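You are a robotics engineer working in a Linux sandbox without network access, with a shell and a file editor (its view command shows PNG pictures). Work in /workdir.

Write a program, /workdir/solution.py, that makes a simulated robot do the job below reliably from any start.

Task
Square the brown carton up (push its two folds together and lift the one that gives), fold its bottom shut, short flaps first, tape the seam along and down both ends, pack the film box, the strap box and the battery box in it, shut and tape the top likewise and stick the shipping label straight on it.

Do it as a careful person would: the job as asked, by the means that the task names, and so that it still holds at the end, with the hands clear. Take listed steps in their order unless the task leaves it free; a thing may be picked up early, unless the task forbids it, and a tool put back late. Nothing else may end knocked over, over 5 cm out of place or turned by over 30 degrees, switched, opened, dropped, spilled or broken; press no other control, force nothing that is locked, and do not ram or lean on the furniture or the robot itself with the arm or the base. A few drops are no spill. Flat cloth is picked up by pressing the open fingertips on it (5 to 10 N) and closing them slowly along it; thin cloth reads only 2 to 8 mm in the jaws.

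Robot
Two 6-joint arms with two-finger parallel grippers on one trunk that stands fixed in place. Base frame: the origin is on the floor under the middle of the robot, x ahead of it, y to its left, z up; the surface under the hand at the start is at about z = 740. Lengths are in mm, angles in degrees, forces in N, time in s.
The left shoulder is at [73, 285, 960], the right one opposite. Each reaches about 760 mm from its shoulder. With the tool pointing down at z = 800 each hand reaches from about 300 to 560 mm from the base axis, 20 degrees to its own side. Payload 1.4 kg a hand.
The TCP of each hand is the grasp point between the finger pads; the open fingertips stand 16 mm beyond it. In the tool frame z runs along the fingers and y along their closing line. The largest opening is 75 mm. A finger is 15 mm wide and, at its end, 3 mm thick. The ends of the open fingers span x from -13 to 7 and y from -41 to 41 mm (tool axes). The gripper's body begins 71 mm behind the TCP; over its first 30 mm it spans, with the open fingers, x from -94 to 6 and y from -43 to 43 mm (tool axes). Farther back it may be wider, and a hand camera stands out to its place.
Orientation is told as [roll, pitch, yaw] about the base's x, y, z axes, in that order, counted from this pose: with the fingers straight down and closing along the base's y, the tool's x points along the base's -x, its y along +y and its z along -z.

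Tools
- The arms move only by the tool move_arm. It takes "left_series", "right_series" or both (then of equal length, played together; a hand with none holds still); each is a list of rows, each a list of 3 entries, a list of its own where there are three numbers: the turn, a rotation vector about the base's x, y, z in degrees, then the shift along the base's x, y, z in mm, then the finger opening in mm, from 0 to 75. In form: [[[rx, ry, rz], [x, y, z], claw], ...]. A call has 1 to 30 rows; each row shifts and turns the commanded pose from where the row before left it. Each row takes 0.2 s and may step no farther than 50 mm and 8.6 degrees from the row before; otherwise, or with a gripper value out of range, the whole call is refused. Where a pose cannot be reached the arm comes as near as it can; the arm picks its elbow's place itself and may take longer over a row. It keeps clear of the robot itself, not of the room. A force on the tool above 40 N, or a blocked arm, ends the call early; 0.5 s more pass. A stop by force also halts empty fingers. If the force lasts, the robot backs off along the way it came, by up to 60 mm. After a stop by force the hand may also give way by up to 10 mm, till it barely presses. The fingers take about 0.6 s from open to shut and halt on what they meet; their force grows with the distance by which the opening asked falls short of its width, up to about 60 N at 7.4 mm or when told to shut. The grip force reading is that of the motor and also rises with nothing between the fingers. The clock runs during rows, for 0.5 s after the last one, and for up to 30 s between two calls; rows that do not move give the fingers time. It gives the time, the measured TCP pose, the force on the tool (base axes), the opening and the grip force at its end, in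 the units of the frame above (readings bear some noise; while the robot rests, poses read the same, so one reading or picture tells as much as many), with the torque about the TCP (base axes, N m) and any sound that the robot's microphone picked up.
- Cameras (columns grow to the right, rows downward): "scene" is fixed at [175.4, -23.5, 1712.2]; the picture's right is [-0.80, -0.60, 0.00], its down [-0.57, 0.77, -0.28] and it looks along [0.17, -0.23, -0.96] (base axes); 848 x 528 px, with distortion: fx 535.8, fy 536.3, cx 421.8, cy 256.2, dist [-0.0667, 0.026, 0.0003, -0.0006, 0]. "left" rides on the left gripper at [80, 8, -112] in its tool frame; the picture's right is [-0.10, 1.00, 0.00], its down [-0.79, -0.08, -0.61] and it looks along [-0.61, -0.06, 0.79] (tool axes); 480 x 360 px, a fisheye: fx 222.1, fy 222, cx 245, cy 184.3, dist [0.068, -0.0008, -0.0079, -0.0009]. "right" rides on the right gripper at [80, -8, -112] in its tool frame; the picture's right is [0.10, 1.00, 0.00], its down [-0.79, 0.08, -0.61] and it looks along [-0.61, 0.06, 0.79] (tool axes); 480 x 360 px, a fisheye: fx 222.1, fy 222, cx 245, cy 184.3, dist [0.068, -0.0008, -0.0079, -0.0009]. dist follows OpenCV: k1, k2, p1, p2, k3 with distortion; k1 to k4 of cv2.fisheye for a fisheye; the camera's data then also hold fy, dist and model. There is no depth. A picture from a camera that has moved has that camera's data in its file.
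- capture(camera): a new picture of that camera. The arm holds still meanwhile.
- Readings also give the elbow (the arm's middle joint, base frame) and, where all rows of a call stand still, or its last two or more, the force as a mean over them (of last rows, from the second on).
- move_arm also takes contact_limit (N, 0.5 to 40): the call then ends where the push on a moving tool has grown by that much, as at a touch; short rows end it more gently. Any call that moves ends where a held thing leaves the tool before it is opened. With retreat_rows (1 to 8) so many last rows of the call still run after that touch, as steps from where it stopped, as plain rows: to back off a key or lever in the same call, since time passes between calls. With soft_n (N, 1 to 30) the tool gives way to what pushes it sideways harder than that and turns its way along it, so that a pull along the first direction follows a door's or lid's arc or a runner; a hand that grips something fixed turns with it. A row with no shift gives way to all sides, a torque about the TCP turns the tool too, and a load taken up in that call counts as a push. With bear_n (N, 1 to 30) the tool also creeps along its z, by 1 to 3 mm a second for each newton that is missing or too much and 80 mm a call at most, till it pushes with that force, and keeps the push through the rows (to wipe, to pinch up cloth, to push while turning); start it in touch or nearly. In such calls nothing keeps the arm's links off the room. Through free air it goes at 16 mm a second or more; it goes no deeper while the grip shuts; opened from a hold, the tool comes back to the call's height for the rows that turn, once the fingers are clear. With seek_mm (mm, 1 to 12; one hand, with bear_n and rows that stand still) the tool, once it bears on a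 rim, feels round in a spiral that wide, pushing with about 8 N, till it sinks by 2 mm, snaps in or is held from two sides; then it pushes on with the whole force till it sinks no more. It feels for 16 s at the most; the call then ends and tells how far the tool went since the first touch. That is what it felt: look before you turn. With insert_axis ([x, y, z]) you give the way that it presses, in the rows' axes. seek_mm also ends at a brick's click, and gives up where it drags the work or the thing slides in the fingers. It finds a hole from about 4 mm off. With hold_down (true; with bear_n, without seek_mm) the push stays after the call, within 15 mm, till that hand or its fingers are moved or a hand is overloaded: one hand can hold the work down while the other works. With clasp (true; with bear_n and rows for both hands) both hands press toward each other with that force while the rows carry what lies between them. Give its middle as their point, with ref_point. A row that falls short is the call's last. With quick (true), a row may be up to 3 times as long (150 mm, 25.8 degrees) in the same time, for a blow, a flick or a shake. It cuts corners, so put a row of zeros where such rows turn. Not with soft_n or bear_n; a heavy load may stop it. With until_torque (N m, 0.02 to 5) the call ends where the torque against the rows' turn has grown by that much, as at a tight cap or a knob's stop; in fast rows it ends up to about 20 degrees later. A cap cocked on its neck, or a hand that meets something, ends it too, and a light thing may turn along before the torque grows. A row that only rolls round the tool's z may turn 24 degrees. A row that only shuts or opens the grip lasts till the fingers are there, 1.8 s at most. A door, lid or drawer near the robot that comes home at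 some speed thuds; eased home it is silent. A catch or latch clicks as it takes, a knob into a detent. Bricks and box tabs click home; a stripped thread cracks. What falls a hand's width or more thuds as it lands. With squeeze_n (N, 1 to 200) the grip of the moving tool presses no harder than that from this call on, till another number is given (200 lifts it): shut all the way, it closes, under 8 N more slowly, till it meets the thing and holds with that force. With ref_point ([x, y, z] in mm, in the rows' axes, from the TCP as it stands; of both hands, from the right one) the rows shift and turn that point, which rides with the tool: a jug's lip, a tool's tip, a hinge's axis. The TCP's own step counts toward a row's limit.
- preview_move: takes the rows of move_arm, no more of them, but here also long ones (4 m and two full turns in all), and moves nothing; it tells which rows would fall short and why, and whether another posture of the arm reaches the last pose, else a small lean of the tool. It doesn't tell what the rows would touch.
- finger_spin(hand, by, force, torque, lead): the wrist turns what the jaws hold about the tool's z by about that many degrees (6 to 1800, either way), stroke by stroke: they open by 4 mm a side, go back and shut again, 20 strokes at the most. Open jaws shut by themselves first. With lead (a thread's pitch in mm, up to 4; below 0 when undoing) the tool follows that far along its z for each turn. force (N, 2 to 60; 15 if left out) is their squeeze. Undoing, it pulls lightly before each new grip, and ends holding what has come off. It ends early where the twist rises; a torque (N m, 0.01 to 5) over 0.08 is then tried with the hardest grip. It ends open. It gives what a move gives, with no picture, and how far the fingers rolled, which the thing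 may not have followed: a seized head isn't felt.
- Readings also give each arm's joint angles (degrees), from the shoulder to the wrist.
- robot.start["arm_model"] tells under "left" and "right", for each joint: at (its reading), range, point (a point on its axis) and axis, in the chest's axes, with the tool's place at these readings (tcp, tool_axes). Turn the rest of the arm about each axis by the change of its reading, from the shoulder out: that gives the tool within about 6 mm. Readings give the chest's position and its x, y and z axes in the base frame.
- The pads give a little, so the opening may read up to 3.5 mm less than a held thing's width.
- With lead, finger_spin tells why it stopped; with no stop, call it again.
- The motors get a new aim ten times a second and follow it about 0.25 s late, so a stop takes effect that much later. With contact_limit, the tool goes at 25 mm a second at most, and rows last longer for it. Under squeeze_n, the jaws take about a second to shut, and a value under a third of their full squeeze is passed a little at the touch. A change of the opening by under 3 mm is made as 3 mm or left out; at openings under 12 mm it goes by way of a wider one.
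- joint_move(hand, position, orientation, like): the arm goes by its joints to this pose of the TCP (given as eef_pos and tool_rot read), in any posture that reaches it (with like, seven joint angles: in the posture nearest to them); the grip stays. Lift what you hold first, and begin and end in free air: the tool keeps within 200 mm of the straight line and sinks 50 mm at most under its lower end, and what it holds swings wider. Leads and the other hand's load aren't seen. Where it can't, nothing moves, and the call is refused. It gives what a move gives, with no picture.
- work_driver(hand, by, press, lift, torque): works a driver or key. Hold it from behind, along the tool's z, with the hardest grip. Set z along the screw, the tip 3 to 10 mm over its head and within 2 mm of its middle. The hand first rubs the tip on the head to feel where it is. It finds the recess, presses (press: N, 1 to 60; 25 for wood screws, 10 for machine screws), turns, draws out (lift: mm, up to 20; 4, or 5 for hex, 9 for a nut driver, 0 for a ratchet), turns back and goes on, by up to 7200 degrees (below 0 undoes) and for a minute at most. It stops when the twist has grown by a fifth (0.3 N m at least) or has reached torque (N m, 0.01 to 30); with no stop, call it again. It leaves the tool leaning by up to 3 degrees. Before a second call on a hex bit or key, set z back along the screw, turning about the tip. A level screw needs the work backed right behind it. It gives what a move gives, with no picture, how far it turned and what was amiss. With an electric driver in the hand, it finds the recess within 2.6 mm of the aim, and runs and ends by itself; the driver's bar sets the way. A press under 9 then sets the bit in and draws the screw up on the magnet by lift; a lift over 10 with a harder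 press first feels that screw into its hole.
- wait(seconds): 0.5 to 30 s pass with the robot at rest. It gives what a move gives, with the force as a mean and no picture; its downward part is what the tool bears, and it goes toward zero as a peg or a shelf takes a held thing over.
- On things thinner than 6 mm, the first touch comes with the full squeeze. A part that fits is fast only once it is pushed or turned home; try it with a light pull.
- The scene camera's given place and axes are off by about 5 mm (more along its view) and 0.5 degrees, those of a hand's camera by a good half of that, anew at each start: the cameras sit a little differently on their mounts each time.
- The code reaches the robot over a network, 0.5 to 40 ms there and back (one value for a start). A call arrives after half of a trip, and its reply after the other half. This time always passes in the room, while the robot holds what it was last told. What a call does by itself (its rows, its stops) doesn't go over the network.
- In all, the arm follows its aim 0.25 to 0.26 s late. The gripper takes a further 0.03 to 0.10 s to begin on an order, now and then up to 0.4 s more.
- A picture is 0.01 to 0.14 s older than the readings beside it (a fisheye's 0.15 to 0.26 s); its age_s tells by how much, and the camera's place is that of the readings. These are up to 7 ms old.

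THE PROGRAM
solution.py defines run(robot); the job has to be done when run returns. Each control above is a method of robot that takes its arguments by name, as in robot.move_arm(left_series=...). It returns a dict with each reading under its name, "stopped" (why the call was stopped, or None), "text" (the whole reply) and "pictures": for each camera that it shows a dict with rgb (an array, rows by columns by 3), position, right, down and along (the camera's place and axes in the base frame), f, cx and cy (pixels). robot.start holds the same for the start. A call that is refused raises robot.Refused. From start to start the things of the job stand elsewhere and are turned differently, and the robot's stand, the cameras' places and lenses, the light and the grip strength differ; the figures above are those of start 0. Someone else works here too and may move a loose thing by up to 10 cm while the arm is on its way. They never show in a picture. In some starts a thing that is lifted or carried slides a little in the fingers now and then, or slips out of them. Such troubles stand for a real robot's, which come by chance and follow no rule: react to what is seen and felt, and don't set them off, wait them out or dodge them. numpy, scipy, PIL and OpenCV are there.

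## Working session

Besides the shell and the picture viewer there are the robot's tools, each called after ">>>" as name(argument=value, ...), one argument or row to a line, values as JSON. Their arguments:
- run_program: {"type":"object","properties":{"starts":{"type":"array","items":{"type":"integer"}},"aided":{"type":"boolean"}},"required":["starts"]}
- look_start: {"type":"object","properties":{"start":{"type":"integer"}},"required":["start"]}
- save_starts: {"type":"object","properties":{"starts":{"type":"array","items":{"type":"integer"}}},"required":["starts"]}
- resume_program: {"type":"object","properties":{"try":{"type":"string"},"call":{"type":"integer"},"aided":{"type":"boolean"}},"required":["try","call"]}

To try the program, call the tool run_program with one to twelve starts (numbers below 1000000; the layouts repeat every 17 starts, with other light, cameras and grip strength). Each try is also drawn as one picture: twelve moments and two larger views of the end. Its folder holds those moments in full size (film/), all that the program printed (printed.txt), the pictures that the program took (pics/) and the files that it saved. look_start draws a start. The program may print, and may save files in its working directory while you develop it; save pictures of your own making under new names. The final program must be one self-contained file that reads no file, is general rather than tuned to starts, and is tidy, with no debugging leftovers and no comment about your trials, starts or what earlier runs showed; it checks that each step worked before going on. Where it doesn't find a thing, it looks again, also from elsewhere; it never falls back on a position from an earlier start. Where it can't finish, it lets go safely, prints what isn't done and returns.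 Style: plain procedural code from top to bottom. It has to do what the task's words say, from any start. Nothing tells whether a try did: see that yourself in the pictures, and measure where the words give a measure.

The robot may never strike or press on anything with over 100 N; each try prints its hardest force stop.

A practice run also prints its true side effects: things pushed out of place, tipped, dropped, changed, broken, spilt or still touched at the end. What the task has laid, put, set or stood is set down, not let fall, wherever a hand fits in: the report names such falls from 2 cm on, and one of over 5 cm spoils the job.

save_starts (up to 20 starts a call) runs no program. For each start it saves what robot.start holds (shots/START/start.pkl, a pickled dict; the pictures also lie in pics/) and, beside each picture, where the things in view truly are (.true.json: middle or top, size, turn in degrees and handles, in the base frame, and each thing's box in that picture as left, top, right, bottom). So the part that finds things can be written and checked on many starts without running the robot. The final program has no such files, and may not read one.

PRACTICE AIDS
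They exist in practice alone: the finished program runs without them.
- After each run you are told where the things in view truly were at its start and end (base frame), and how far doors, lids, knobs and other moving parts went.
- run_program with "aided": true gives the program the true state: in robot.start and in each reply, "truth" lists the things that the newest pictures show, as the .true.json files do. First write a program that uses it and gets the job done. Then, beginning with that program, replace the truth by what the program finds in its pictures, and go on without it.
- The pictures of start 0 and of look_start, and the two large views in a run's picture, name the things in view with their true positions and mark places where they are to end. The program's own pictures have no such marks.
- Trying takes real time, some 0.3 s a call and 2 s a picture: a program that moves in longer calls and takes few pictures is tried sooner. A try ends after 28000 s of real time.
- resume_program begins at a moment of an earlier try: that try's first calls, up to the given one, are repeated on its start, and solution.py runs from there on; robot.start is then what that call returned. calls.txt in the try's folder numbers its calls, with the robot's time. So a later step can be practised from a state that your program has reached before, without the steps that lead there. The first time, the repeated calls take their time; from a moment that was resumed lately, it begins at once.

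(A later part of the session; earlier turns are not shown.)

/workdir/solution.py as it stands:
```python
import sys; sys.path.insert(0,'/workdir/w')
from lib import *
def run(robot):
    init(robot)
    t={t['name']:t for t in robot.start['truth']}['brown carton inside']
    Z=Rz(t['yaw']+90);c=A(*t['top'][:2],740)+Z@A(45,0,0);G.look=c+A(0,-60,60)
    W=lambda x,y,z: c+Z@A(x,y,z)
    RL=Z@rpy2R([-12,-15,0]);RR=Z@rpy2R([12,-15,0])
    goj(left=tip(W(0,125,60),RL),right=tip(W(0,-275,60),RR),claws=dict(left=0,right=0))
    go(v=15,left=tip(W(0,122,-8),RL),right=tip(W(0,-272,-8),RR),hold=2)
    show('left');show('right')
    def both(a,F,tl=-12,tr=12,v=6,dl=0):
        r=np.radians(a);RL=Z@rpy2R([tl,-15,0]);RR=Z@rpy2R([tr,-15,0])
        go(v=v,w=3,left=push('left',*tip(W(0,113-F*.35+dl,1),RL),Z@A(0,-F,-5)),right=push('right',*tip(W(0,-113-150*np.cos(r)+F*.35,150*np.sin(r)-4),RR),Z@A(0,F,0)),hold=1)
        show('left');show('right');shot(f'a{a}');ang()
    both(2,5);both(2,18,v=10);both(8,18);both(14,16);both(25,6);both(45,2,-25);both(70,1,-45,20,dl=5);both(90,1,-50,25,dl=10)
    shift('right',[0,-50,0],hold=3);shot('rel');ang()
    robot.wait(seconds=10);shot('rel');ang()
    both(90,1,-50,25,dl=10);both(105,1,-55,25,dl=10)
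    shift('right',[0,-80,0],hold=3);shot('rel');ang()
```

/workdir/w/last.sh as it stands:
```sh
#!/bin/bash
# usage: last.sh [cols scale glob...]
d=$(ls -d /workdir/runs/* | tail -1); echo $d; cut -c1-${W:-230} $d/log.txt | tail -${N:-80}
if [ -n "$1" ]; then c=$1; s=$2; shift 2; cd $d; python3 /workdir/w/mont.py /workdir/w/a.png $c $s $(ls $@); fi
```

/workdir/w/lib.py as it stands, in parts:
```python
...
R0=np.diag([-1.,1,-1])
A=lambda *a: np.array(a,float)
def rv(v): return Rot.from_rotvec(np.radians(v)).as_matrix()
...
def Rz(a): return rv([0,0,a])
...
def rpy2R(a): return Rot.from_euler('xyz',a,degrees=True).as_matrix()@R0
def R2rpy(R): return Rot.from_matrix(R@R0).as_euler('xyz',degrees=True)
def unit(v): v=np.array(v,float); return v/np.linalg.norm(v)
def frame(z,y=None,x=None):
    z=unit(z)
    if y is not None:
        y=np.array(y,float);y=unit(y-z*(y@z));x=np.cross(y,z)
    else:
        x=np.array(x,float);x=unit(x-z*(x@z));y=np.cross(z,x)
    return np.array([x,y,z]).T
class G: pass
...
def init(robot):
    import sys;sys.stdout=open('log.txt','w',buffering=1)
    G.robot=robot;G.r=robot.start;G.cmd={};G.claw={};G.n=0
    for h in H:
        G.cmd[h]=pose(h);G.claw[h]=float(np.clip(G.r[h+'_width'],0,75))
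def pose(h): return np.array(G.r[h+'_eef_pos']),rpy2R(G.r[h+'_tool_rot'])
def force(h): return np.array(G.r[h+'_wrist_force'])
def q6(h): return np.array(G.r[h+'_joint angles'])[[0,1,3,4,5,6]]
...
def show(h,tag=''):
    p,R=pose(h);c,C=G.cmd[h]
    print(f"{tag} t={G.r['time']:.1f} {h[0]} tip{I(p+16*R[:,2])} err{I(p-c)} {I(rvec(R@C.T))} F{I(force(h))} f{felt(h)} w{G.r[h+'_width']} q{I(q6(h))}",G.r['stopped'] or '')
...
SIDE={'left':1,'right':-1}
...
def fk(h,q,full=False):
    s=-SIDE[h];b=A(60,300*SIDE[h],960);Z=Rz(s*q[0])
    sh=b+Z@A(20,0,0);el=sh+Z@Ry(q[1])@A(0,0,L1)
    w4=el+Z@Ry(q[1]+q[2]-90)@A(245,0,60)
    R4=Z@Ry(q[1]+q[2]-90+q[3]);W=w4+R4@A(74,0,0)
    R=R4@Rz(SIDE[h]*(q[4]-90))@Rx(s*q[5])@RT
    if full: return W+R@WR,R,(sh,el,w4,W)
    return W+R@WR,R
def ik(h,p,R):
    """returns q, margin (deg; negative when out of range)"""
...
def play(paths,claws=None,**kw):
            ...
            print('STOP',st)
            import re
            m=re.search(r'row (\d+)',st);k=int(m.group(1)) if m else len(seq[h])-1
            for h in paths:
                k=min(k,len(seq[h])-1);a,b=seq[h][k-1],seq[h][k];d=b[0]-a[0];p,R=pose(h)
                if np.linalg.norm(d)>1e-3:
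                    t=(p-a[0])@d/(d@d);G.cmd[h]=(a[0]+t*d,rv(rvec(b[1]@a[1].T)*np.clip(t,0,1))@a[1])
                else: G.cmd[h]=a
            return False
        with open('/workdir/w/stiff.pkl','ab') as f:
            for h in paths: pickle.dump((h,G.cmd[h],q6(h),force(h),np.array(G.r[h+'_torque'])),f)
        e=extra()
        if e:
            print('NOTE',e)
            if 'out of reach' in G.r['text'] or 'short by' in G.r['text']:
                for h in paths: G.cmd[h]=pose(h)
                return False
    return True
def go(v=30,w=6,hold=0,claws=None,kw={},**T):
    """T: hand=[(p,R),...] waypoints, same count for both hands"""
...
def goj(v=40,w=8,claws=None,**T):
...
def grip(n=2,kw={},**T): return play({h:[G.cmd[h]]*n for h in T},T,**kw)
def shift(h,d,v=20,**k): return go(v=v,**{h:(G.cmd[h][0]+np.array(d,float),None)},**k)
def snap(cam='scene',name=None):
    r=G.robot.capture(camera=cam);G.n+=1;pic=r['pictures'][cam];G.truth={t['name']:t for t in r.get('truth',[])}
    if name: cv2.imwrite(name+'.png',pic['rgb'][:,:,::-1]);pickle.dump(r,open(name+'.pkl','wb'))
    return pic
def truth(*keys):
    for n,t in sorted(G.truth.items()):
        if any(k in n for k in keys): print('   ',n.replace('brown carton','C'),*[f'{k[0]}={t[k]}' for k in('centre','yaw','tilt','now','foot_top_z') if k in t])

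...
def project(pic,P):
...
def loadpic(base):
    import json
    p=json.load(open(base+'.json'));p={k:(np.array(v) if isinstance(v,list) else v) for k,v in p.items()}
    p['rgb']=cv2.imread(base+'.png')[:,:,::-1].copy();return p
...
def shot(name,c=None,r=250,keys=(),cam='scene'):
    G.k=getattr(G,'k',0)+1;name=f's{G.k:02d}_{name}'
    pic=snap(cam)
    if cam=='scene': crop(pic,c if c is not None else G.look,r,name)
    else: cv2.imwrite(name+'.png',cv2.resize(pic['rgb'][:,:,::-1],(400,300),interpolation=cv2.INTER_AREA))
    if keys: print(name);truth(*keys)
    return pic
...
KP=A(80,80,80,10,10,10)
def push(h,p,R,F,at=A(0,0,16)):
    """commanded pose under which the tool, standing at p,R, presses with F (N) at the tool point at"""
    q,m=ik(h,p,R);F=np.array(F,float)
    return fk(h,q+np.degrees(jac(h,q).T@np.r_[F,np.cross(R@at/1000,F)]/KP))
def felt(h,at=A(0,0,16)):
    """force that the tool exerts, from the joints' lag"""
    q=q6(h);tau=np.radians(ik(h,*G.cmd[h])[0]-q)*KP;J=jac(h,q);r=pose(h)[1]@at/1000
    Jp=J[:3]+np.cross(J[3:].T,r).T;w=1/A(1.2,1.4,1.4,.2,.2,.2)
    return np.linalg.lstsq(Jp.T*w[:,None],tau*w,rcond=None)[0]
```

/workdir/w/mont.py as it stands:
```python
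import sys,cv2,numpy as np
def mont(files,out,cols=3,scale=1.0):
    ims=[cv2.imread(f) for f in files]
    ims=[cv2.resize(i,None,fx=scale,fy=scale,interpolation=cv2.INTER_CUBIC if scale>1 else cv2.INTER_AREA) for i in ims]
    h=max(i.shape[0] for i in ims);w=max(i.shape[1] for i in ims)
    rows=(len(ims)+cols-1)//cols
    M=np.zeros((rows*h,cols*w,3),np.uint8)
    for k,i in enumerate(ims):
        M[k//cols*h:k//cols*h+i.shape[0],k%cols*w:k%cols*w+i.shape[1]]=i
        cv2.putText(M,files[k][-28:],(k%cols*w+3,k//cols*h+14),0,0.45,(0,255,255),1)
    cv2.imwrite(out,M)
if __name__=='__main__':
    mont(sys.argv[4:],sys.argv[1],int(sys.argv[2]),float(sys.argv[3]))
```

>>> run_program(
  starts=[15],
  aided=true,
)

```text
start 15: the program ran to its end; ended at 42 s after 28 calls; force stops 0; side effects: order left is still touched; order right is still touched; picture: runs/010_start15/film.png
truly, at the start (base frame, mm): film box middle [684.0, 59.0, 759.0], turned 25.0 degrees; brown carton inside top [466.0, -91.0, 818.0], turned -99.0 degrees; strap box middle [438.0, 132.0, 760.0], turned -30.0 degrees; battery box middle [488.0, 291.0, 755.0], turned -56.0 degrees; shipping label middle [651.0, 192.0, 815.0], turned -80.0 degrees; brown carton front bottom flap middle [422.0, -84.0, 742.0], turned to 0.0 degrees (shut 90.0, open 0.0); brown carton left bottom flap middle [432.0, -50.0, 748.0], turned to 0.0 degrees (shut 90.0, open 0.0); brown carton back bottom flap middle [398.0, -232.0, 751.0], turned to 0.0 degrees (shut 90.0, open 0.0); brown carton right bottom flap middle [397.0, -268.0, 744.0], turned to -0.0 degrees (shut 90.0, open 0.0); brown carton left wall middle [516.0, -64.0, 748.0], turned to 2.0 degrees (shut 90.0, open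 0.0); brown carton back wall middle [486.0, -246.0, 751.0], turned to 178.0 degrees (shut 90.0, open 0.0); brown carton right wall middle [481.0, -281.0, 744.0], turned to 2.0 degrees (shut 90.0, open 0.0); brown carton left top flap middle [599.0, -77.0, 748.0], turned to 0.0 degrees (shut 90.0, open 0.0); brown carton front top flap middle [598.0, -113.0, 742.0], turned to 0.0 degrees (shut 90.0, open 0.0); label feeder middle [676.0, 196.0, 777.0], turned -80.0 degrees; brown carton back top flap middle [574.0, -261.0, 751.0], turned to 0.0 degrees (shut 90.0, open 0.0)
truly, at the end (base frame, mm): brown carton middle [520.0, -71.0, 765.0], turned -98.0 degrees; film box middle [688.0, 70.0, 759.0], turned 20.0 degrees; brown carton inside top [478.0, -49.0, 840.0], turned -98.0 degrees; strap box middle [438.0, 132.0, 760.0], turned -30.0 degrees; battery box middle [488.0, 291.0, 755.0], turned -56.0 degrees; shipping label middle [651.0, 192.0, 815.0], turned -80.0 degrees; brown carton right wall middle [500.0, -216.0, 855.0], turned to 48.0 degrees (shut 90.0, open 0.0); brown carton left wall middle [530.0, 1.0, 810.0], turned to 48.0 degrees (shut 90.0, open 0.0); brown carton right bottom flap middle [416.0, -204.0, 855.0], turned to -0.0 degrees (shut 90.0, open 0.0); brown carton right top flap middle [584.0, -227.0, 855.0], turned to -0.0 degrees (shut 90.0, open 0.0); brown carton left bottom flap middle [446.0, 12.0, 810.0], turned to 0.0 degrees (shut 90.0, open 0.0); brown carton back wall middle [510.0, -144.0, 899.0], turned to 132.0 degrees (shut 90.0, open 0.0); brown carton left top flap middle [614.0, -11.0, 810.0], turned to 0.2 degrees (shut 90.0, open 0.0); brown carton back bottom flap middle [422.0, -132.0, 899.0], turned to 0.0 degrees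 (shut 90.0, open 0.0); brown carton back top flap middle [598.0, -156.0, 899.0], turned to 0.0 degrees (shut 90.0, open 0.0); brown carton front bottom flap middle [432.0, -59.0, 765.0], turned to 0.1 degrees (shut 90.0, open 0.0)
truly, parts that move: brown carton front bottom flap turns from 90 (shut) to 0 (open) degrees: 0 at the start, 0 to 0.1 on the way, 0.1 at the end; brown carton left bottom flap turns from 90 (shut) to 0 (open) degrees: 0 at the start, 0 to 0 on the way, 0 at the end; brown carton back bottom flap turns from 90 (shut) to 0 (open) degrees: 0 at the start, 0 to 0 on the way, 0 at the end; brown carton right bottom flap turns from 90 (shut) to 0 (open) degrees: -0 at the start, -0 to -0 on the way, -0 at the end; brown carton left wall turns from 90 (shut) to 0 (open) degrees: 2 at the start, 2 to 74.8 on the way, 48 at the end; brown carton back wall turns from 90 (shut) to 0 (open) degrees: 178 at the start, 105.2 to 178 on the way, 132 at the end; brown carton right wall turns from 90 (shut) to 0 (open) degrees: 2 at the start, 2 to 74.8 on the way, 48 at the end; brown carton left top flap turns from 90 (shut) to 0 (open) degrees: 0 at the start, 0 to 0.2 on the way, 0.2 at the end
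```

```bash
cd /workdir; W=90 w/last.sh 5 0.7 's*.png'
```

```text
/workdir/runs/010_start15
 t=4.4 l tip[537 25 749] err[8 3 17] [0 -1 1] F[0 0 2] f[ 0.8 -2.  -4.7] w0.0 q[26 67 51 4
 t=4.4 r tip[473 -373 743] err[5 -6 11] [-1 -1 -1] F[0 -1 3] f[ 1.6  1.4 -5.8] w0.0 q[-15 
 t=6.5 l tip[524 6 741] err[15 17 15] [2 -3 1] F[-10 9 4] f[-0.9 -3.8 -4.7] w0.0 q[28 68 5
 t=6.5 r tip[473 -352 743] err[3 -23 -1] [-3 -1 -1] F[1 -6 0] f[ 0.6  3.6 -0.8] w0.0 q[-13
   ang  bawa=178 lewa=2 riwa=2 
 t=9.3 l tip[522 1 743] err[39 97 -13] [15 -4 7] F[-8 23 4] f[ -3.  -16.3  -5. ] w0.0 q[29
 t=9.3 r tip[475 -348 744] err[9 -89 -15] [-17 -2 -5] F[-2 -19 0] f[ 2.6 16.2 -1.1] w0.0 q
   ang  bawa=178 lewa=2 riwa=2 
 t=10.6 l tip[522 1 743] err[39 97 -13] [15 -4 7] F[-8 24 5] f[ -3.  -16.3  -5. ] w0.0 q[2
 t=10.6 r tip[475 -348 748] err[8 -90 -27] [-17 -1 -5] F[0 -19 -4] f[ 0.5 15.2  4.8] w0.0 
   ang  bawa=177 lewa=3 riwa=3 
 t=11.9 l tip[523 2 743] err[34 85 -8] [13 -3 6] F[-9 20 4] f[ -2.3 -14.7  -5.2] w0.0 q[29
 t=11.9 r tip[474 -347 762] err[5 -82 -25] [-15 -1 -5] F[-2 -17 -3] f[ 0.2 13.5  4.8] w0.0
   ang  bawa=171 lewa=9 riwa=9 
 t=15.3 l tip[524 6 741] err[17 24 13] [3 -2 1] F[-3 7 6] f[-0.6 -5.1 -5.1] w0.0 q[28 68 5
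 t=15.3 r tip[465 -346 784] err[-8 -36 -20] [-6 2 -2] F[-3 -7 -3] f[-0.2  5.2  6. ] w0.0 q
   ang  bawa=167 lewa=13 riwa=13 
 t=17.4 l tip[525 8 741] err[13 -5 21] [-2 -2 2] F[8 -2 6] f[-0.  -1.1 -4.7] w0.0 q[24 66 
 t=17.4 r tip[471 -340 826] err[-6 -35 -17] [-6 1 -2] F[-1 -7 -3] f[-0.5  5.4  5.5] w0.0 q
   ang  bawa=168 lewa=12 riwa=12 
 t=20.1 l tip[531 28 739] err[14 2 25] [0 -2 2] F[-4 3 6] f[-0.2 -4.1 -4.7] w0.0 q[17 68 6
 t=20.1 r tip[482 -311 857] err[-3 -53 -20] [-10 1 -3] F[-2 -10 -2] f[-0.1  9.3  4.6] w0.0
   ang  bawa=172 lewa=8 riwa=8 
 t=22.7 l tip[532 34 739] err[14 4 25] [-1 -2 2] F[-9 4 7] f[-0.4 -4.1 -4.8] w0.0 q[15 70 
 t=22.7 r tip[488 -221 878] err[-5 -16 -9] [-3 2 -1] F[-2 -3 -1] f[0.7 2.9 1. ] w0.0 q[1 3
   ang  bawa=105 lewa=75 riwa=75 
   ang  bawa=128 lewa=52 riwa=52 
   ang  bawa=128 lewa=52 riwa=52 
 t=37.4 l tip[532 34 739] err[14 4 25] [-1 -2 2] F[-7 3 8] f[-0.3 -4.  -5.1] w0.0 q[15 70 
 t=37.4 r tip[491 -213 885] err[-2 -9 -2] [-1 1 0] F[1 -2 1] f[ 1.   1.6 -0.8] w0.0 q[1 30
   ang  bawa=105 lewa=75 riwa=75 
 t=39.6 l tip[532 34 739] err[13 4 26] [-1 -1 2] F[-9 5 8] f[-0.2 -4.2 -4.6] w0.0 q[14 72 
 t=39.6 r tip[491 -176 885] err[-8 -10 3] [-1 1 0] F[-8 -4 0] f[ 1.5  2.7 -2.8] w0.0 q[7 3
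   ang  bawa=105 lewa=75 riwa=75 
   ang  bawa=132 lewa=48 riwa=48 
```

View /workdir/w/a.png

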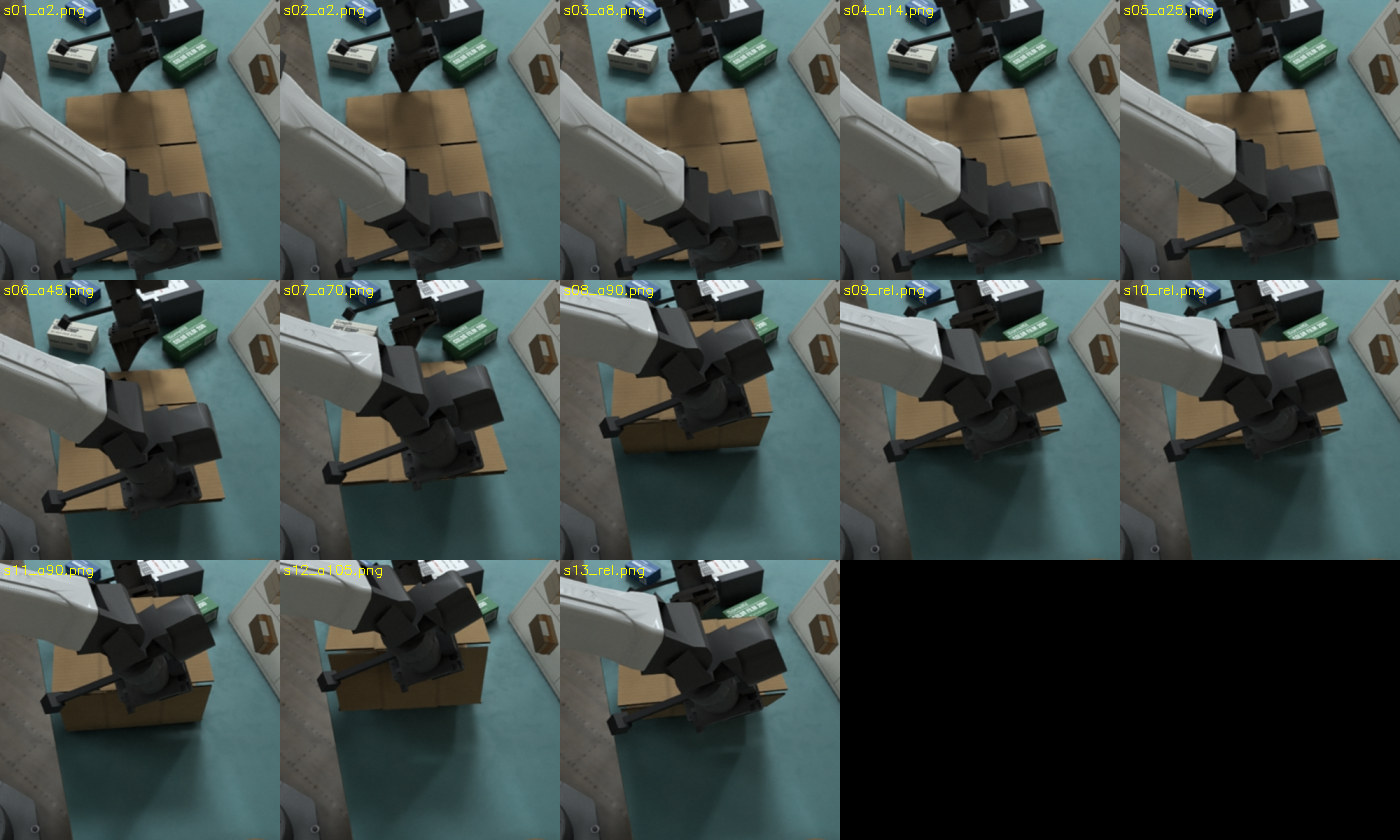

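```bash
cd /workdir
cat > w/t3.py <<'E'
import sys; sys.path.insert(0,'/workdir/w')
from lib import *
def gview(pic,c,z,s=0.5):
    Z=Rz(10);U,V=np.meshgrid(np.arange(-170,170,s),np.arange(80,-80,-s))
    P=np.stack([U,V,U*0],-1)@Z.T+A(c[0],c[1],z)
    uv=project(pic,P).astype(np.float32);im=cv2.remap(pic['rgb'][:,:,::-1],uv[...,0],uv[...,1],cv2.INTER_CUBIC)
    for u in range(-150,151,50):
        for v in (-50,0,50): cv2.drawMarker(im,(int((u+170)/s),int((80-v)/s)),(255,255,255),0,5)
    return im
if __name__=='__main__':
    a=loadpic('shots/11/pics/000_scene');b=loadpic('runs/002_start6/pics/003_right');c=loadpic('shots/6/pics/000_scene');d=loadpic('shots/1/pics/000_scene')
    cv2.imwrite('w/a.png',np.vstack([np.hstack([gview(a,(464,-516),795),gview(c,(414,-616),795)]),np.hstack([gview(b,(414,-616),795),gview(d,(514,-616),795)])]))
E
python3 w/t3.py
```

```text
(no output)
```

View /workdir/w/a.png

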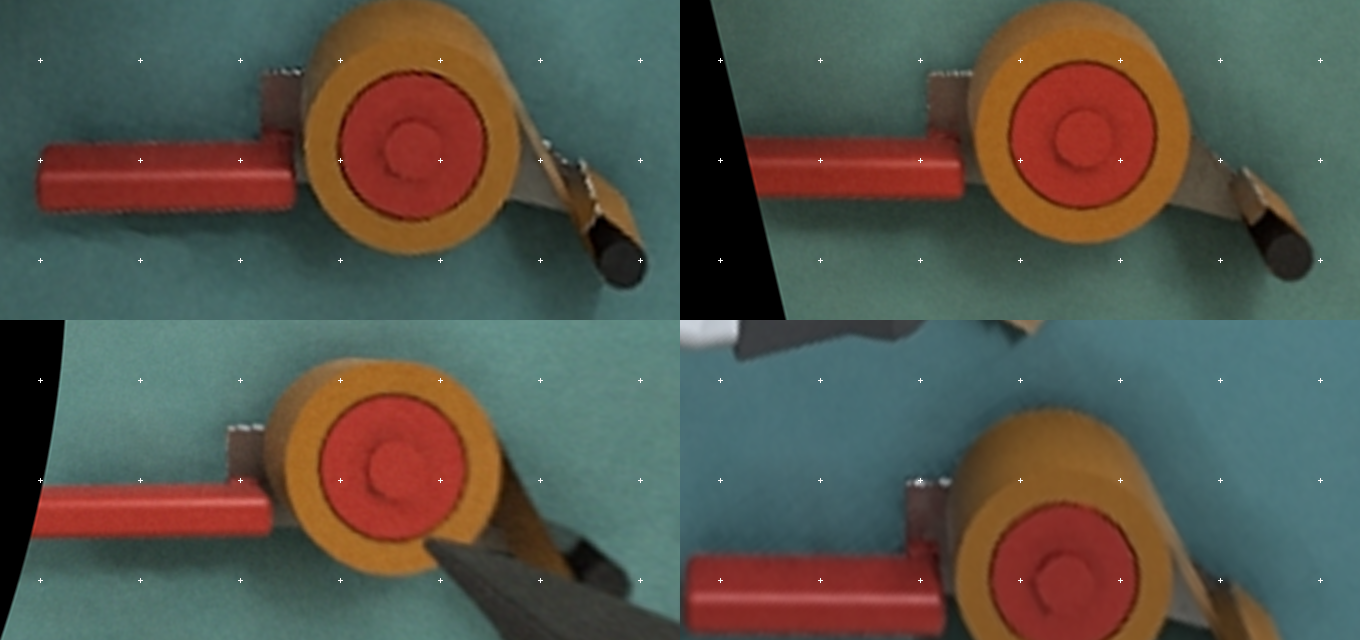

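```bash
cd /workdir; cat >> w/lib.py <<'E'
def settle(h,p,R,n=2,**k):
    """correct the command until the reading is at p,R"""
    qd=ik(h,np.array(p,float),R)[0]
    for i in range(n):
        qc=ik(h,*G.cmd[h])[0];go(**{h:fk(h,qc+qd-q6(h))},hold=1,**k)
def campose(h,c,target,up):
    """tool pose that puts the hand camera at c, with target 20 deg above the picture's middle"""
    s=SIDE[h];al=unit([-0.61,-0.06*s,0.79]);dn=unit([-0.79,-0.08*s,-0.61]);v=unit(al*np.cos(.35)-dn*np.sin(.35))
    R=frame(np.array(target,float)-c,x=up)@frame(v,x=[1,0,0]).T
    return np.array(c,float)-R@A(80,8*s,-112),R
E
cat > solution.py <<'E'
import sys; sys.path.insert(0,'/workdir/w')
from lib import *
def run(robot):
    init(robot)
    t={t['name']:t for t in robot.start['truth']}['red tape gun']
    Z=Rz(t['yaw']);c=A(*t['centre']);G.look=A(400,-200,900)
    W=lambda x,y,z: c+Z@A(x,y,z)
    R=Z@R0
    goj(right=(W(-60,-13,80),R),left=(A(300,200,980),rpy2R([0,-20,0])))
    go(v=15,right=(W(-60,-13,-3),R),hold=1);settle('right',W(-60,-13,-3),R,1);show('right');shot('pre',cam='right')
    grip(right=0,n=5);show('right');print(G.r['text'])
    shift('right',[0,0,100],v=15,hold=2);show('right');shot('up',cam='right',keys=['gun'])
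    Rg=frame([1,0.0,-0.1],x=[0,-1,0.3])
    goj(right=(A(480,-250,980),Rg));show('right');shot('g',cam='right',keys=['gun']);shot('g')
    settle('right',A(480,-250,980),Rg);show('right');shot('g',cam='right',keys=['gun']);shot('g')
    print(G.truth.get('red tape gun'))
E
```

```text
(no output)
```

>>> run_program(
  starts=[11],
  aided=true,
)

```text
start 11: the program ran to its end; ended at 16 s after 14 calls; force stops 0; side effects: order gun is still touched; picture: runs/011_start11/film.png
truly, at the start (base frame, mm): brown carton middle [438.0, -129.0, 742.0], turned -58.0 degrees; film box middle [347.0, 106.0, 759.0], turned 178.0 degrees; brown carton inside top [400.0, -152.0, 818.0], turned -58.0 degrees; strap box middle [571.0, 90.0, 760.0], turned -21.0 degrees; battery box middle [434.0, 312.0, 755.0], turned 160.0 degrees; shipping label middle [570.0, 236.0, 815.0], turned -67.0 degrees; brown carton left bottom flap middle [348.0, -144.0, 748.0], turned to 0.0 degrees (shut 90.0, open 0.0); brown carton front bottom flap middle [363.0, -176.0, 742.0], turned to 0.0 degrees (shut 90.0, open 0.0); brown carton left wall middle [420.0, -99.0, 748.0], turned to 2.0 degrees (shut 90.0, open 0.0); brown carton back bottom flap middle [442.0, -303.0, 751.0], turned to 0.0 degrees (shut 90.0, open 0.0); brown carton back wall middle [518.0, -256.0, 751.0], turned to 178.0 degrees (shut 90.0, open 0.0); brown carton left top flap middle [492.0, -54.0, 748.0], turned to 0.0 degrees (shut 90.0, open 0.0); brown carton front top flap middle [514.0, -82.0, 742.0], turned to 0.0 degrees (shut 90.0, open 0.0); brown carton back top flap middle [593.0, -209.0, 751.0], turned to 0.0 degrees (shut 90.0, open 0.0); label feeder middle [594.0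, 246.0, 777.0], turned -67.0 degrees; red tape gun middle [464.0, -516.0, 769.0], turned 10.0 degrees
truly, at the end (base frame, mm): brown carton middle [438.0, -129.0, 742.0], turned -58.0 degrees; film box middle [347.0, 106.0, 759.0], turned 178.0 degrees; brown carton inside top [400.0, -152.0, 818.0], turned -58.0 degrees; strap box middle [571.0, 90.0, 760.0], turned -21.0 degrees; battery box middle [434.0, 312.0, 755.0], turned 160.0 degrees; shipping label middle [570.0, 236.0, 815.0], turned -67.0 degrees; red tape gun middle [477.0, -195.0, 937.0], turned 93.0 degrees; brown carton back wall middle [518.0, -256.0, 751.0], turned to 178.0 degrees (shut 90.0, open 0.0); brown carton back bottom flap middle [442.0, -303.0, 751.0], turned to 0.0 degrees (shut 90.0, open 0.0); brown carton back top flap middle [593.0, -209.0, 751.0], turned to 0.0 degrees (shut 90.0, open 0.0); brown carton front bottom flap middle [363.0, -176.0, 742.0], turned to 0.0 degrees (shut 90.0, open 0.0); brown carton left wall middle [420.0, -99.0, 748.0], turned to 2.0 degrees (shut 90.0, open 0.0); brown carton left bottom flap middle [348.0, -144.0, 748.0], turned to 0.0 degrees (shut 90.0, open 0.0); brown carton front top flap middle [514.0, -82.0, 742.0], turned to 0.0 degrees (shut 90.0, open 0.0); brown carton left top flap middle [492.0, -54.0, 748.0], turned to 0.0 degrees (shut 90.0, open 0.0); label feeder middle [594.0, 246.0, 777.0], turned -67.0 degrees
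truly, parts that move: brown carton left bottom flap turns from 90 (shut) to 0 (open) degrees: 0 at the start, 0 to 0 on the way, 0 at the end; brown carton front bottom flap turns from 90 (shut) to 0 (open) degrees: 0 at the start, 0 to 0 on the way, 0 at the end; brown carton left wall turns from 90 (shut) to 0 (open) degrees: 2 at the start, 2 to 2 on the way, 2 at the end; brown carton back bottom flap turns from 90 (shut) to 0 (open) degrees: 0 at the start, 0 to 0 on the way, 0 at the end; brown carton back wall turns from 90 (shut) to 0 (open) degrees: 178 at the start, 178 to 178 on the way, 178 at the end; brown carton left top flap turns from 90 (shut) to 0 (open) degrees: 0 at the start, 0 to 0 on the way, 0 at the end; brown carton front top flap turns from 90 (shut) to 0 (open) degrees: 0 at the start, 0 to 0 on the way, 0 at the end; brown carton back top flap turns from 90 (shut) to 0 (open) degrees: 0 at the start, 0 to 0 on the way, 0 at the end
```

```bash
cd /workdir; W=190 w/last.sh 3 1 's*.png' | grep -v '^left\|^chest'
```

```text
/workdir/runs/011_start11
 t=5.6 r tip[406 -538 749] err[3 -1 10] [0 -1 -1] F[-2 1 3] f[-0.5 -0.6 -4. ] w74.9 q[-31 53 78 50 90 -41] 
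 t=7.6 r tip[406 -540 749] err[3 -3 11] [-1 -1 -1] F[-5 3 4] f[-0.4 -0.3 -3.9] w22.0 q[-31 53 78 49 90 -41] 
time: 7.6
right_eef_pos: [405.8, -540.2, 765.1]
right_tool_rot: [0.0, 0.4, 10.5]
right_wrist_force: [-5.1, 2.7, 4.2]
right_mean force: [-3.7, 2.12, 3.48]
right_torque: [-0.17, -0.41, -0.02]
right_width: 22.0
right_grasp_force: 57.8
right_joint angles: [-30.8, 52.6, 0.0, 78.3, 49.4, 90.2, -41.2]
right_elbow: [257.1, -417.9, 1119.9]
right joints allow a turn about the tool's z of: [160.0, -70.0]
 t=9.9 r tip[390 -532 810] err[-12 5 -29] [2 4 -1] F[-1 0 -8] f[ 2.4  0.6 10.5] w22.0 q[-31 49 72 65 90 -41] 
s02_up
    red tape gun c=[453.0, -499.0, 823.0] y=11.0 t=6 f=[779.0, 868.0]
 t=14.1 r tip[492 -251 926] err[-4 -1 -50] [-3 10 1] F[5 1 -9] f[-9.1  1.4  8.5] w22.0 q[20 16 153 -62 108 -104] 
s03_g
    red tape gun c=[465.0, -197.0, 884.0] y=98.0 t=72 f=[770.0, 999.0]
 t=16.2 r tip[494 -252 983] err[1 -2 -40] [-4 8 0] F[3 0 -6] f[-3.7  0.8  4.4] w22.0 q[20 14 154 -72 111 -105] 
s05_g
    red tape gun c=[477.0, -195.0, 937.0] y=93.0 t=83 f=[827.0, 1047.0]
{'name': 'red tape gun', 'centre': [477.0, -195.0, 937.0], 'size': [307.0, 125.0, 58.0], 'yaw': 93.0, 'tilt': 83, 'foot_top_z': [827.0, 1047.0], 'handles': [[483.0, -279.0, 982.0]]}
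```

View /workdir/w/a.png

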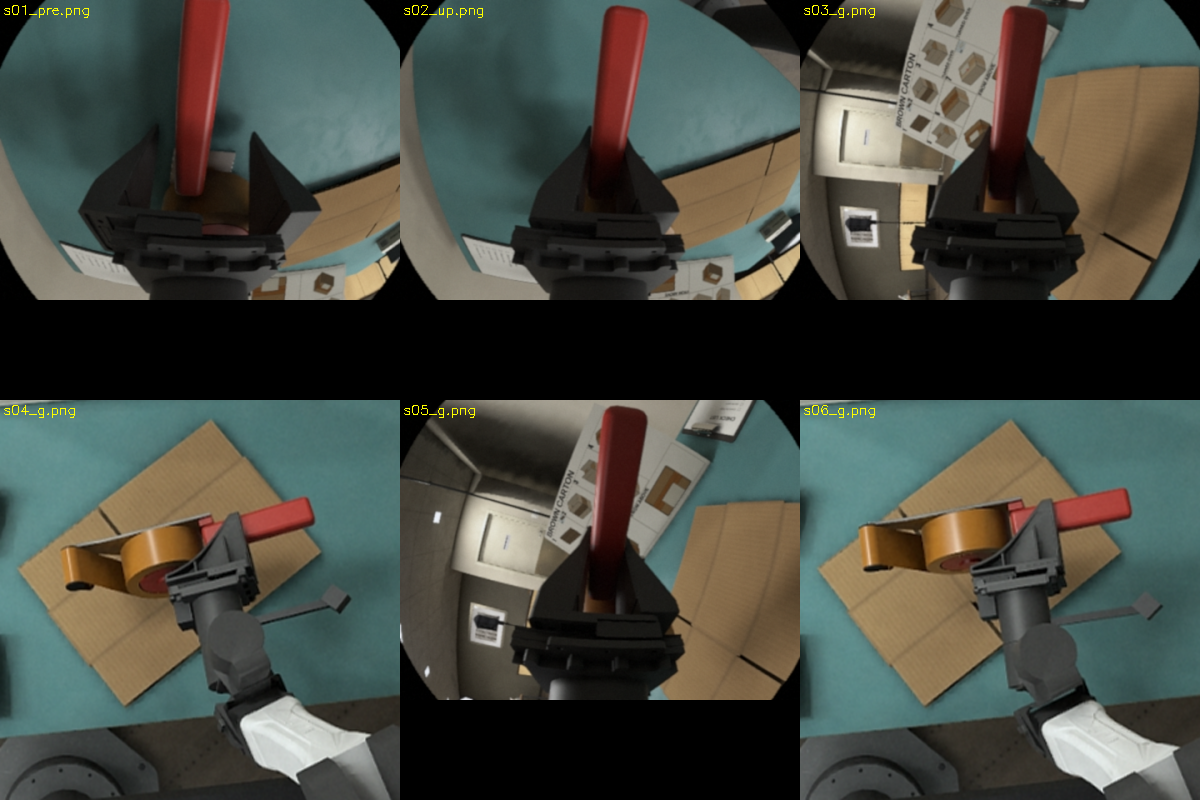

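```bash
cd /workdir; python3 - <<'E'
s=open('w/lib.py').read()
s=s.replace("""        with open('/workdir/w/stiff.pkl','ab') as f:
            for h in paths: pickle.dump((h,G.cmd[h],q6(h),force(h),np.array(G.r[h+'_torque'])),f)
""","""        save()
""")
s=s.replace("            return False\n        save()","            save();return False\n        save()")
s=s.replace("def pose(h)","""    import os
    if os.path.exists(key()): G.cmd,G.claw,G.mem=pickle.load(open(key(),'rb'));print('restored')
def key(): return '/workdir/w/st/%s_%s_%s.pkl'%(round(G.r['time'],1),G.r['left_eef_pos'][0],G.r['right_eef_pos'][1])
G.mem={}
def save(): pickle.dump((G.cmd,G.claw,G.mem),open(key(),'wb'))
def pose(h)""")
open('w/lib.py','w').write(s)
E
mkdir -p w/st
cat > solution.py <<'E'
import sys; sys.path.insert(0,'/workdir/w')
from lib import *
def run(robot):
    init(robot)
    t={t['name']:t for t in robot.start['truth']}['red tape gun']
    Z=Rz(t['yaw']);c=A(*t['centre']);G.look=A(400,-200,900)
    W=lambda x,y,z: c+Z@A(x,y,z)
    R=Z@R0
    goj(right=(W(-60,-13,80),R),left=(A(300,200,980),rpy2R([0,-20,0])))
    go(v=15,right=(W(-60,-13,-3),R),hold=1);settle('right',W(-60,-13,-3),R,1)
    grip(right=0,n=5)
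    shift('right',[0,0,150],v=15,hold=2)
    R=rpy2R([0,0,80]);P=A(400,-200,860)
    goj(right=(P+A(0,0,30),R));settle('right',P,R);show('right')
    tg=P+R@A(-190,-30,0)
    for i,(c,up) in enumerate([(A(-10,25,130),[-1,0,0]),(A(-90,40,90),[0,1,1]),(A(0,110,80),[0,0,1]),(A(70,70,90),[0,1,1])]):
        best=None
        for a in range(0,360,15):
            u=rv(unit(c)*a)@np.cross(c,[1,0.1,0.2]);p,Rl=campose('left',tg+c,tg,u);q,m=ik('left',p,Rl)
            if m>5 and (best is None or p[1]>best[0]): best=(p[1],p,Rl)
        if best is None: continue
        print(best[1],R2rpy(best[2]))
        goj(left=(A(300,200,980),rpy2R([0,-20,0])));goj(left=best[1:]);show('left');snap('left',f'v{i}')
E
```

```text
(no output)
```

>>> run_program(
  starts=[11],
  aided=true,
)

```text
start 11: the program ran to its end; ended at 39 s after 20 calls; force stops 0; side effects: order gun is still touched; picture: runs/012_start11/film.png
truly, at the start (base frame, mm): brown carton middle [438.0, -129.0, 742.0], turned -58.0 degrees; film box middle [347.0, 106.0, 759.0], turned 178.0 degrees; brown carton inside top [400.0, -152.0, 818.0], turned -58.0 degrees; strap box middle [571.0, 90.0, 760.0], turned -21.0 degrees; battery box middle [434.0, 312.0, 755.0], turned 160.0 degrees; shipping label middle [570.0, 236.0, 815.0], turned -67.0 degrees; brown carton left bottom flap middle [348.0, -144.0, 748.0], turned to 0.0 degrees (shut 90.0, open 0.0); brown carton front bottom flap middle [363.0, -176.0, 742.0], turned to 0.0 degrees (shut 90.0, open 0.0); brown carton left wall middle [420.0, -99.0, 748.0], turned to 2.0 degrees (shut 90.0, open 0.0); brown carton back bottom flap middle [442.0, -303.0, 751.0], turned to 0.0 degrees (shut 90.0, open 0.0); brown carton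 back wall middle [518.0, -256.0, 751.0], turned to 178.0 degrees (shut 90.0, open 0.0); brown carton left top flap middle [492.0, -54.0, 748.0], turned to 0.0 degrees (shut 90.0, open 0.0); brown carton front top flap middle [514.0, -82.0, 742.0], turned to 0.0 degrees (shut 90.0, open 0.0); brown carton back top flap middle [593.0, -209.0, 751.0], turned to 0.0 degrees (shut 90.0, open 0.0); label feeder middle [594.0, 246.0, 777.0], turned -67.0 degrees; red tape gun middle [464.0, -516.0, 769.0], turned 10.0 degrees
truly, at the end (base frame, mm): brown carton middle [438.0, -129.0, 742.0], turned -58.0 degrees; film box middle [347.0, 106.0, 759.0], turned 178.0 degrees; strap box middle [572.0, 89.0, 760.0], turned -21.0 degrees; battery box middle [434.0, 312.0, 755.0], turned 160.0 degrees; shipping label middle [570.0, 236.0, 815.0], turned -67.0 degrees; red tape gun middle [394.0, -139.0, 837.0], turned 81.0 degrees; brown carton front bottom flap middle [363.0, -176.0, 742.0], turned to 0.0 degrees (shut 90.0, open 0.0); brown carton left bottom flap middle [348.0, -144.0, 748.0], turned to 0.0 degrees (shut 90.0, open 0.0); brown carton back bottom flap middle [442.0, -303.0, 751.0], turned to 0.0 degrees (shut 90.0, open 0.0); brown carton left wall middle [420.0, -99.0, 748.0], turned to 2.0 degrees (shut 90.0, open 0.0); brown carton left top flap middle [492.0, -54.0, 748.0], turned to 0.0 degrees (shut 90.0, open 0.0); brown carton back wall middle [518.0, -256.0, 751.0], turned to 178.0 degrees (shut 90.0, open 0.0); brown carton front top flap middle [514.0, -82.0, 742.0], turned to 0.0 degrees (shut 90.0, open 0.0); brown carton back top flap middle [593.0, -209.0, 751.0], turned to 0.0 degrees (shut 90.0, open 0.0); label feeder middle [594.0, 246.0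, 777.0], turned -67.0 degrees; carton leaflet middle [832.0, -168.0, 873.0], turned -91.0 degrees
truly, parts that move: brown carton left bottom flap turns from 90 (shut) to 0 (open) degrees: 0 at the start, 0 to 0 on the way, 0 at the end; brown carton front bottom flap turns from 90 (shut) to 0 (open) degrees: 0 at the start, 0 to 0 on the way, 0 at the end; brown carton left wall turns from 90 (shut) to 0 (open) degrees: 2 at the start, 2 to 2 on the way, 2 at the end; brown carton back bottom flap turns from 90 (shut) to 0 (open) degrees: 0 at the start, 0 to 0 on the way, 0 at the end; brown carton back wall turns from 90 (shut) to 0 (open) degrees: 178 at the start, 178 to 178 on the way, 178 at the end; brown carton left top flap turns from 90 (shut) to 0 (open) degrees: 0 at the start, 0 to 0 on the way, 0 at the end; brown carton front top flap turns from 90 (shut) to 0 (open) degrees: 0 at the start, 0 to 0 on the way, 0 at the end; brown carton back top flap turns from 90 (shut) to 0 (open) degrees: 0 at the start, 0 to 0 on the way, 0 at the end
```

```bash
cd /workdir; W=190 w/last.sh 2 1.5 'v*.png' | grep -v '^left\|^chest'
```

```text
/workdir/runs/012_start11
 t=15.1 r tip[400 -201 844] err[-7 -5 -16] [-3 3 0] F[6 3 -5] f[-0.2  2.6  6.7] w22.0 q[22 27 98 54 90 -58] 
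[475.4  22.1 854.9] [-5.4 27.3 76.1]
 t=18.7 l tip[463 19 838] err[-12 4 -2] [2 0 -2] F[-8 2 0] f[ 0.9 -1.5  0.5] w74.9 q[21 45 80 47 66 98] 
[472.   23.  854.6] [-49.   25.7  65.1]
 t=24.8 l tip[479 14 844] err[-2 0 0] [3 0 -1] F[0 -1 4] f[ 1.2 -1.5  1. ] w74.9 q[24 31 126 -27 74 107] 
[481.9   8.1 832.3] [-39.3  63.9  39.4]
 t=31.3 l tip[475 -7 826] err[-5 0 0] [2 -1 0] F[-7 1 4] f[ 2.  -1.4  2.1] w74.9 q[16 62 80 21 23 90] 
[434.4 -25.  891.2] [  13.9  -28.6 -150.7]
 t=39.2 l tip[433 -23 879] err[3 9 2] [1 -1 3] F[-10 7 -3] f[-1.4 -1.1 -0.7] w74.9 q[34 48 58 73 60 -110] 
```

View /workdir/w/a.png

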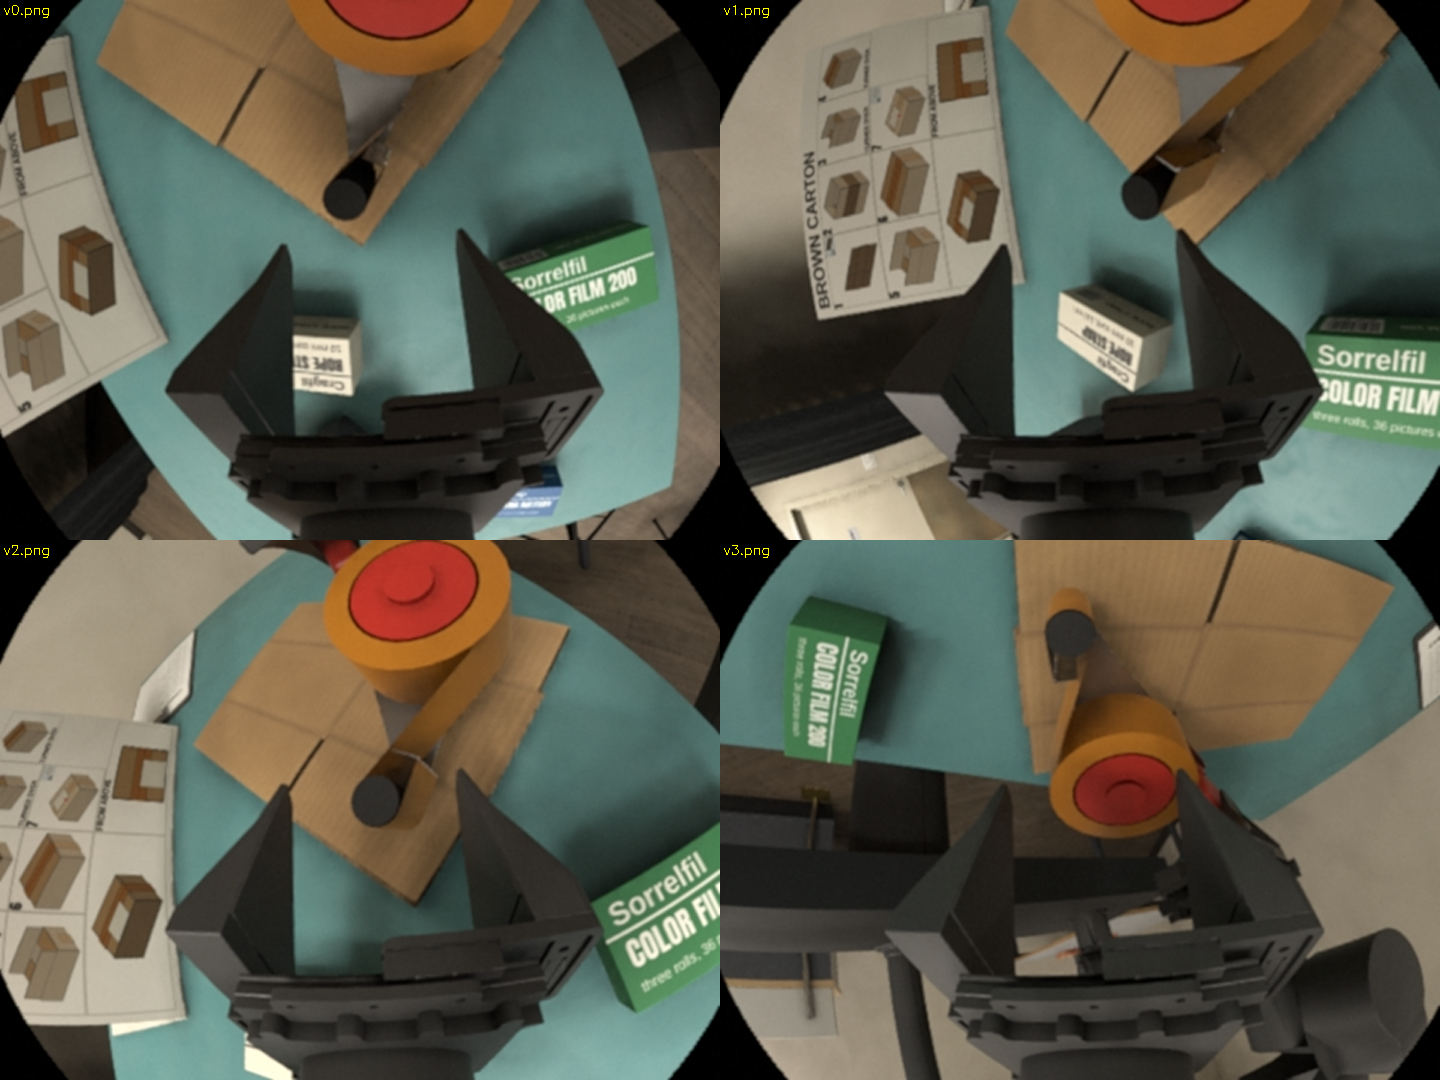

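```bash
cd /workdir; python3 -c "
import cv2,numpy as np
L=[]
for n,(x,y) in zip('0123',[(240,110),(297,110),(262,160),(235,85)]):
    a=cv2.imread(f'runs/012_start11/v{n}.png')
    b=cv2.resize(a[y-55:y+45,x-40:x+40],None,fx=4.5,fy=4.5,interpolation=cv2.INTER_CUBIC)
    L.append((255*(b/255.)**0.7).astype(np.uint8))
cv2.imwrite('w/a.png',np.hstack(L))"
```

```text
(no output)
```

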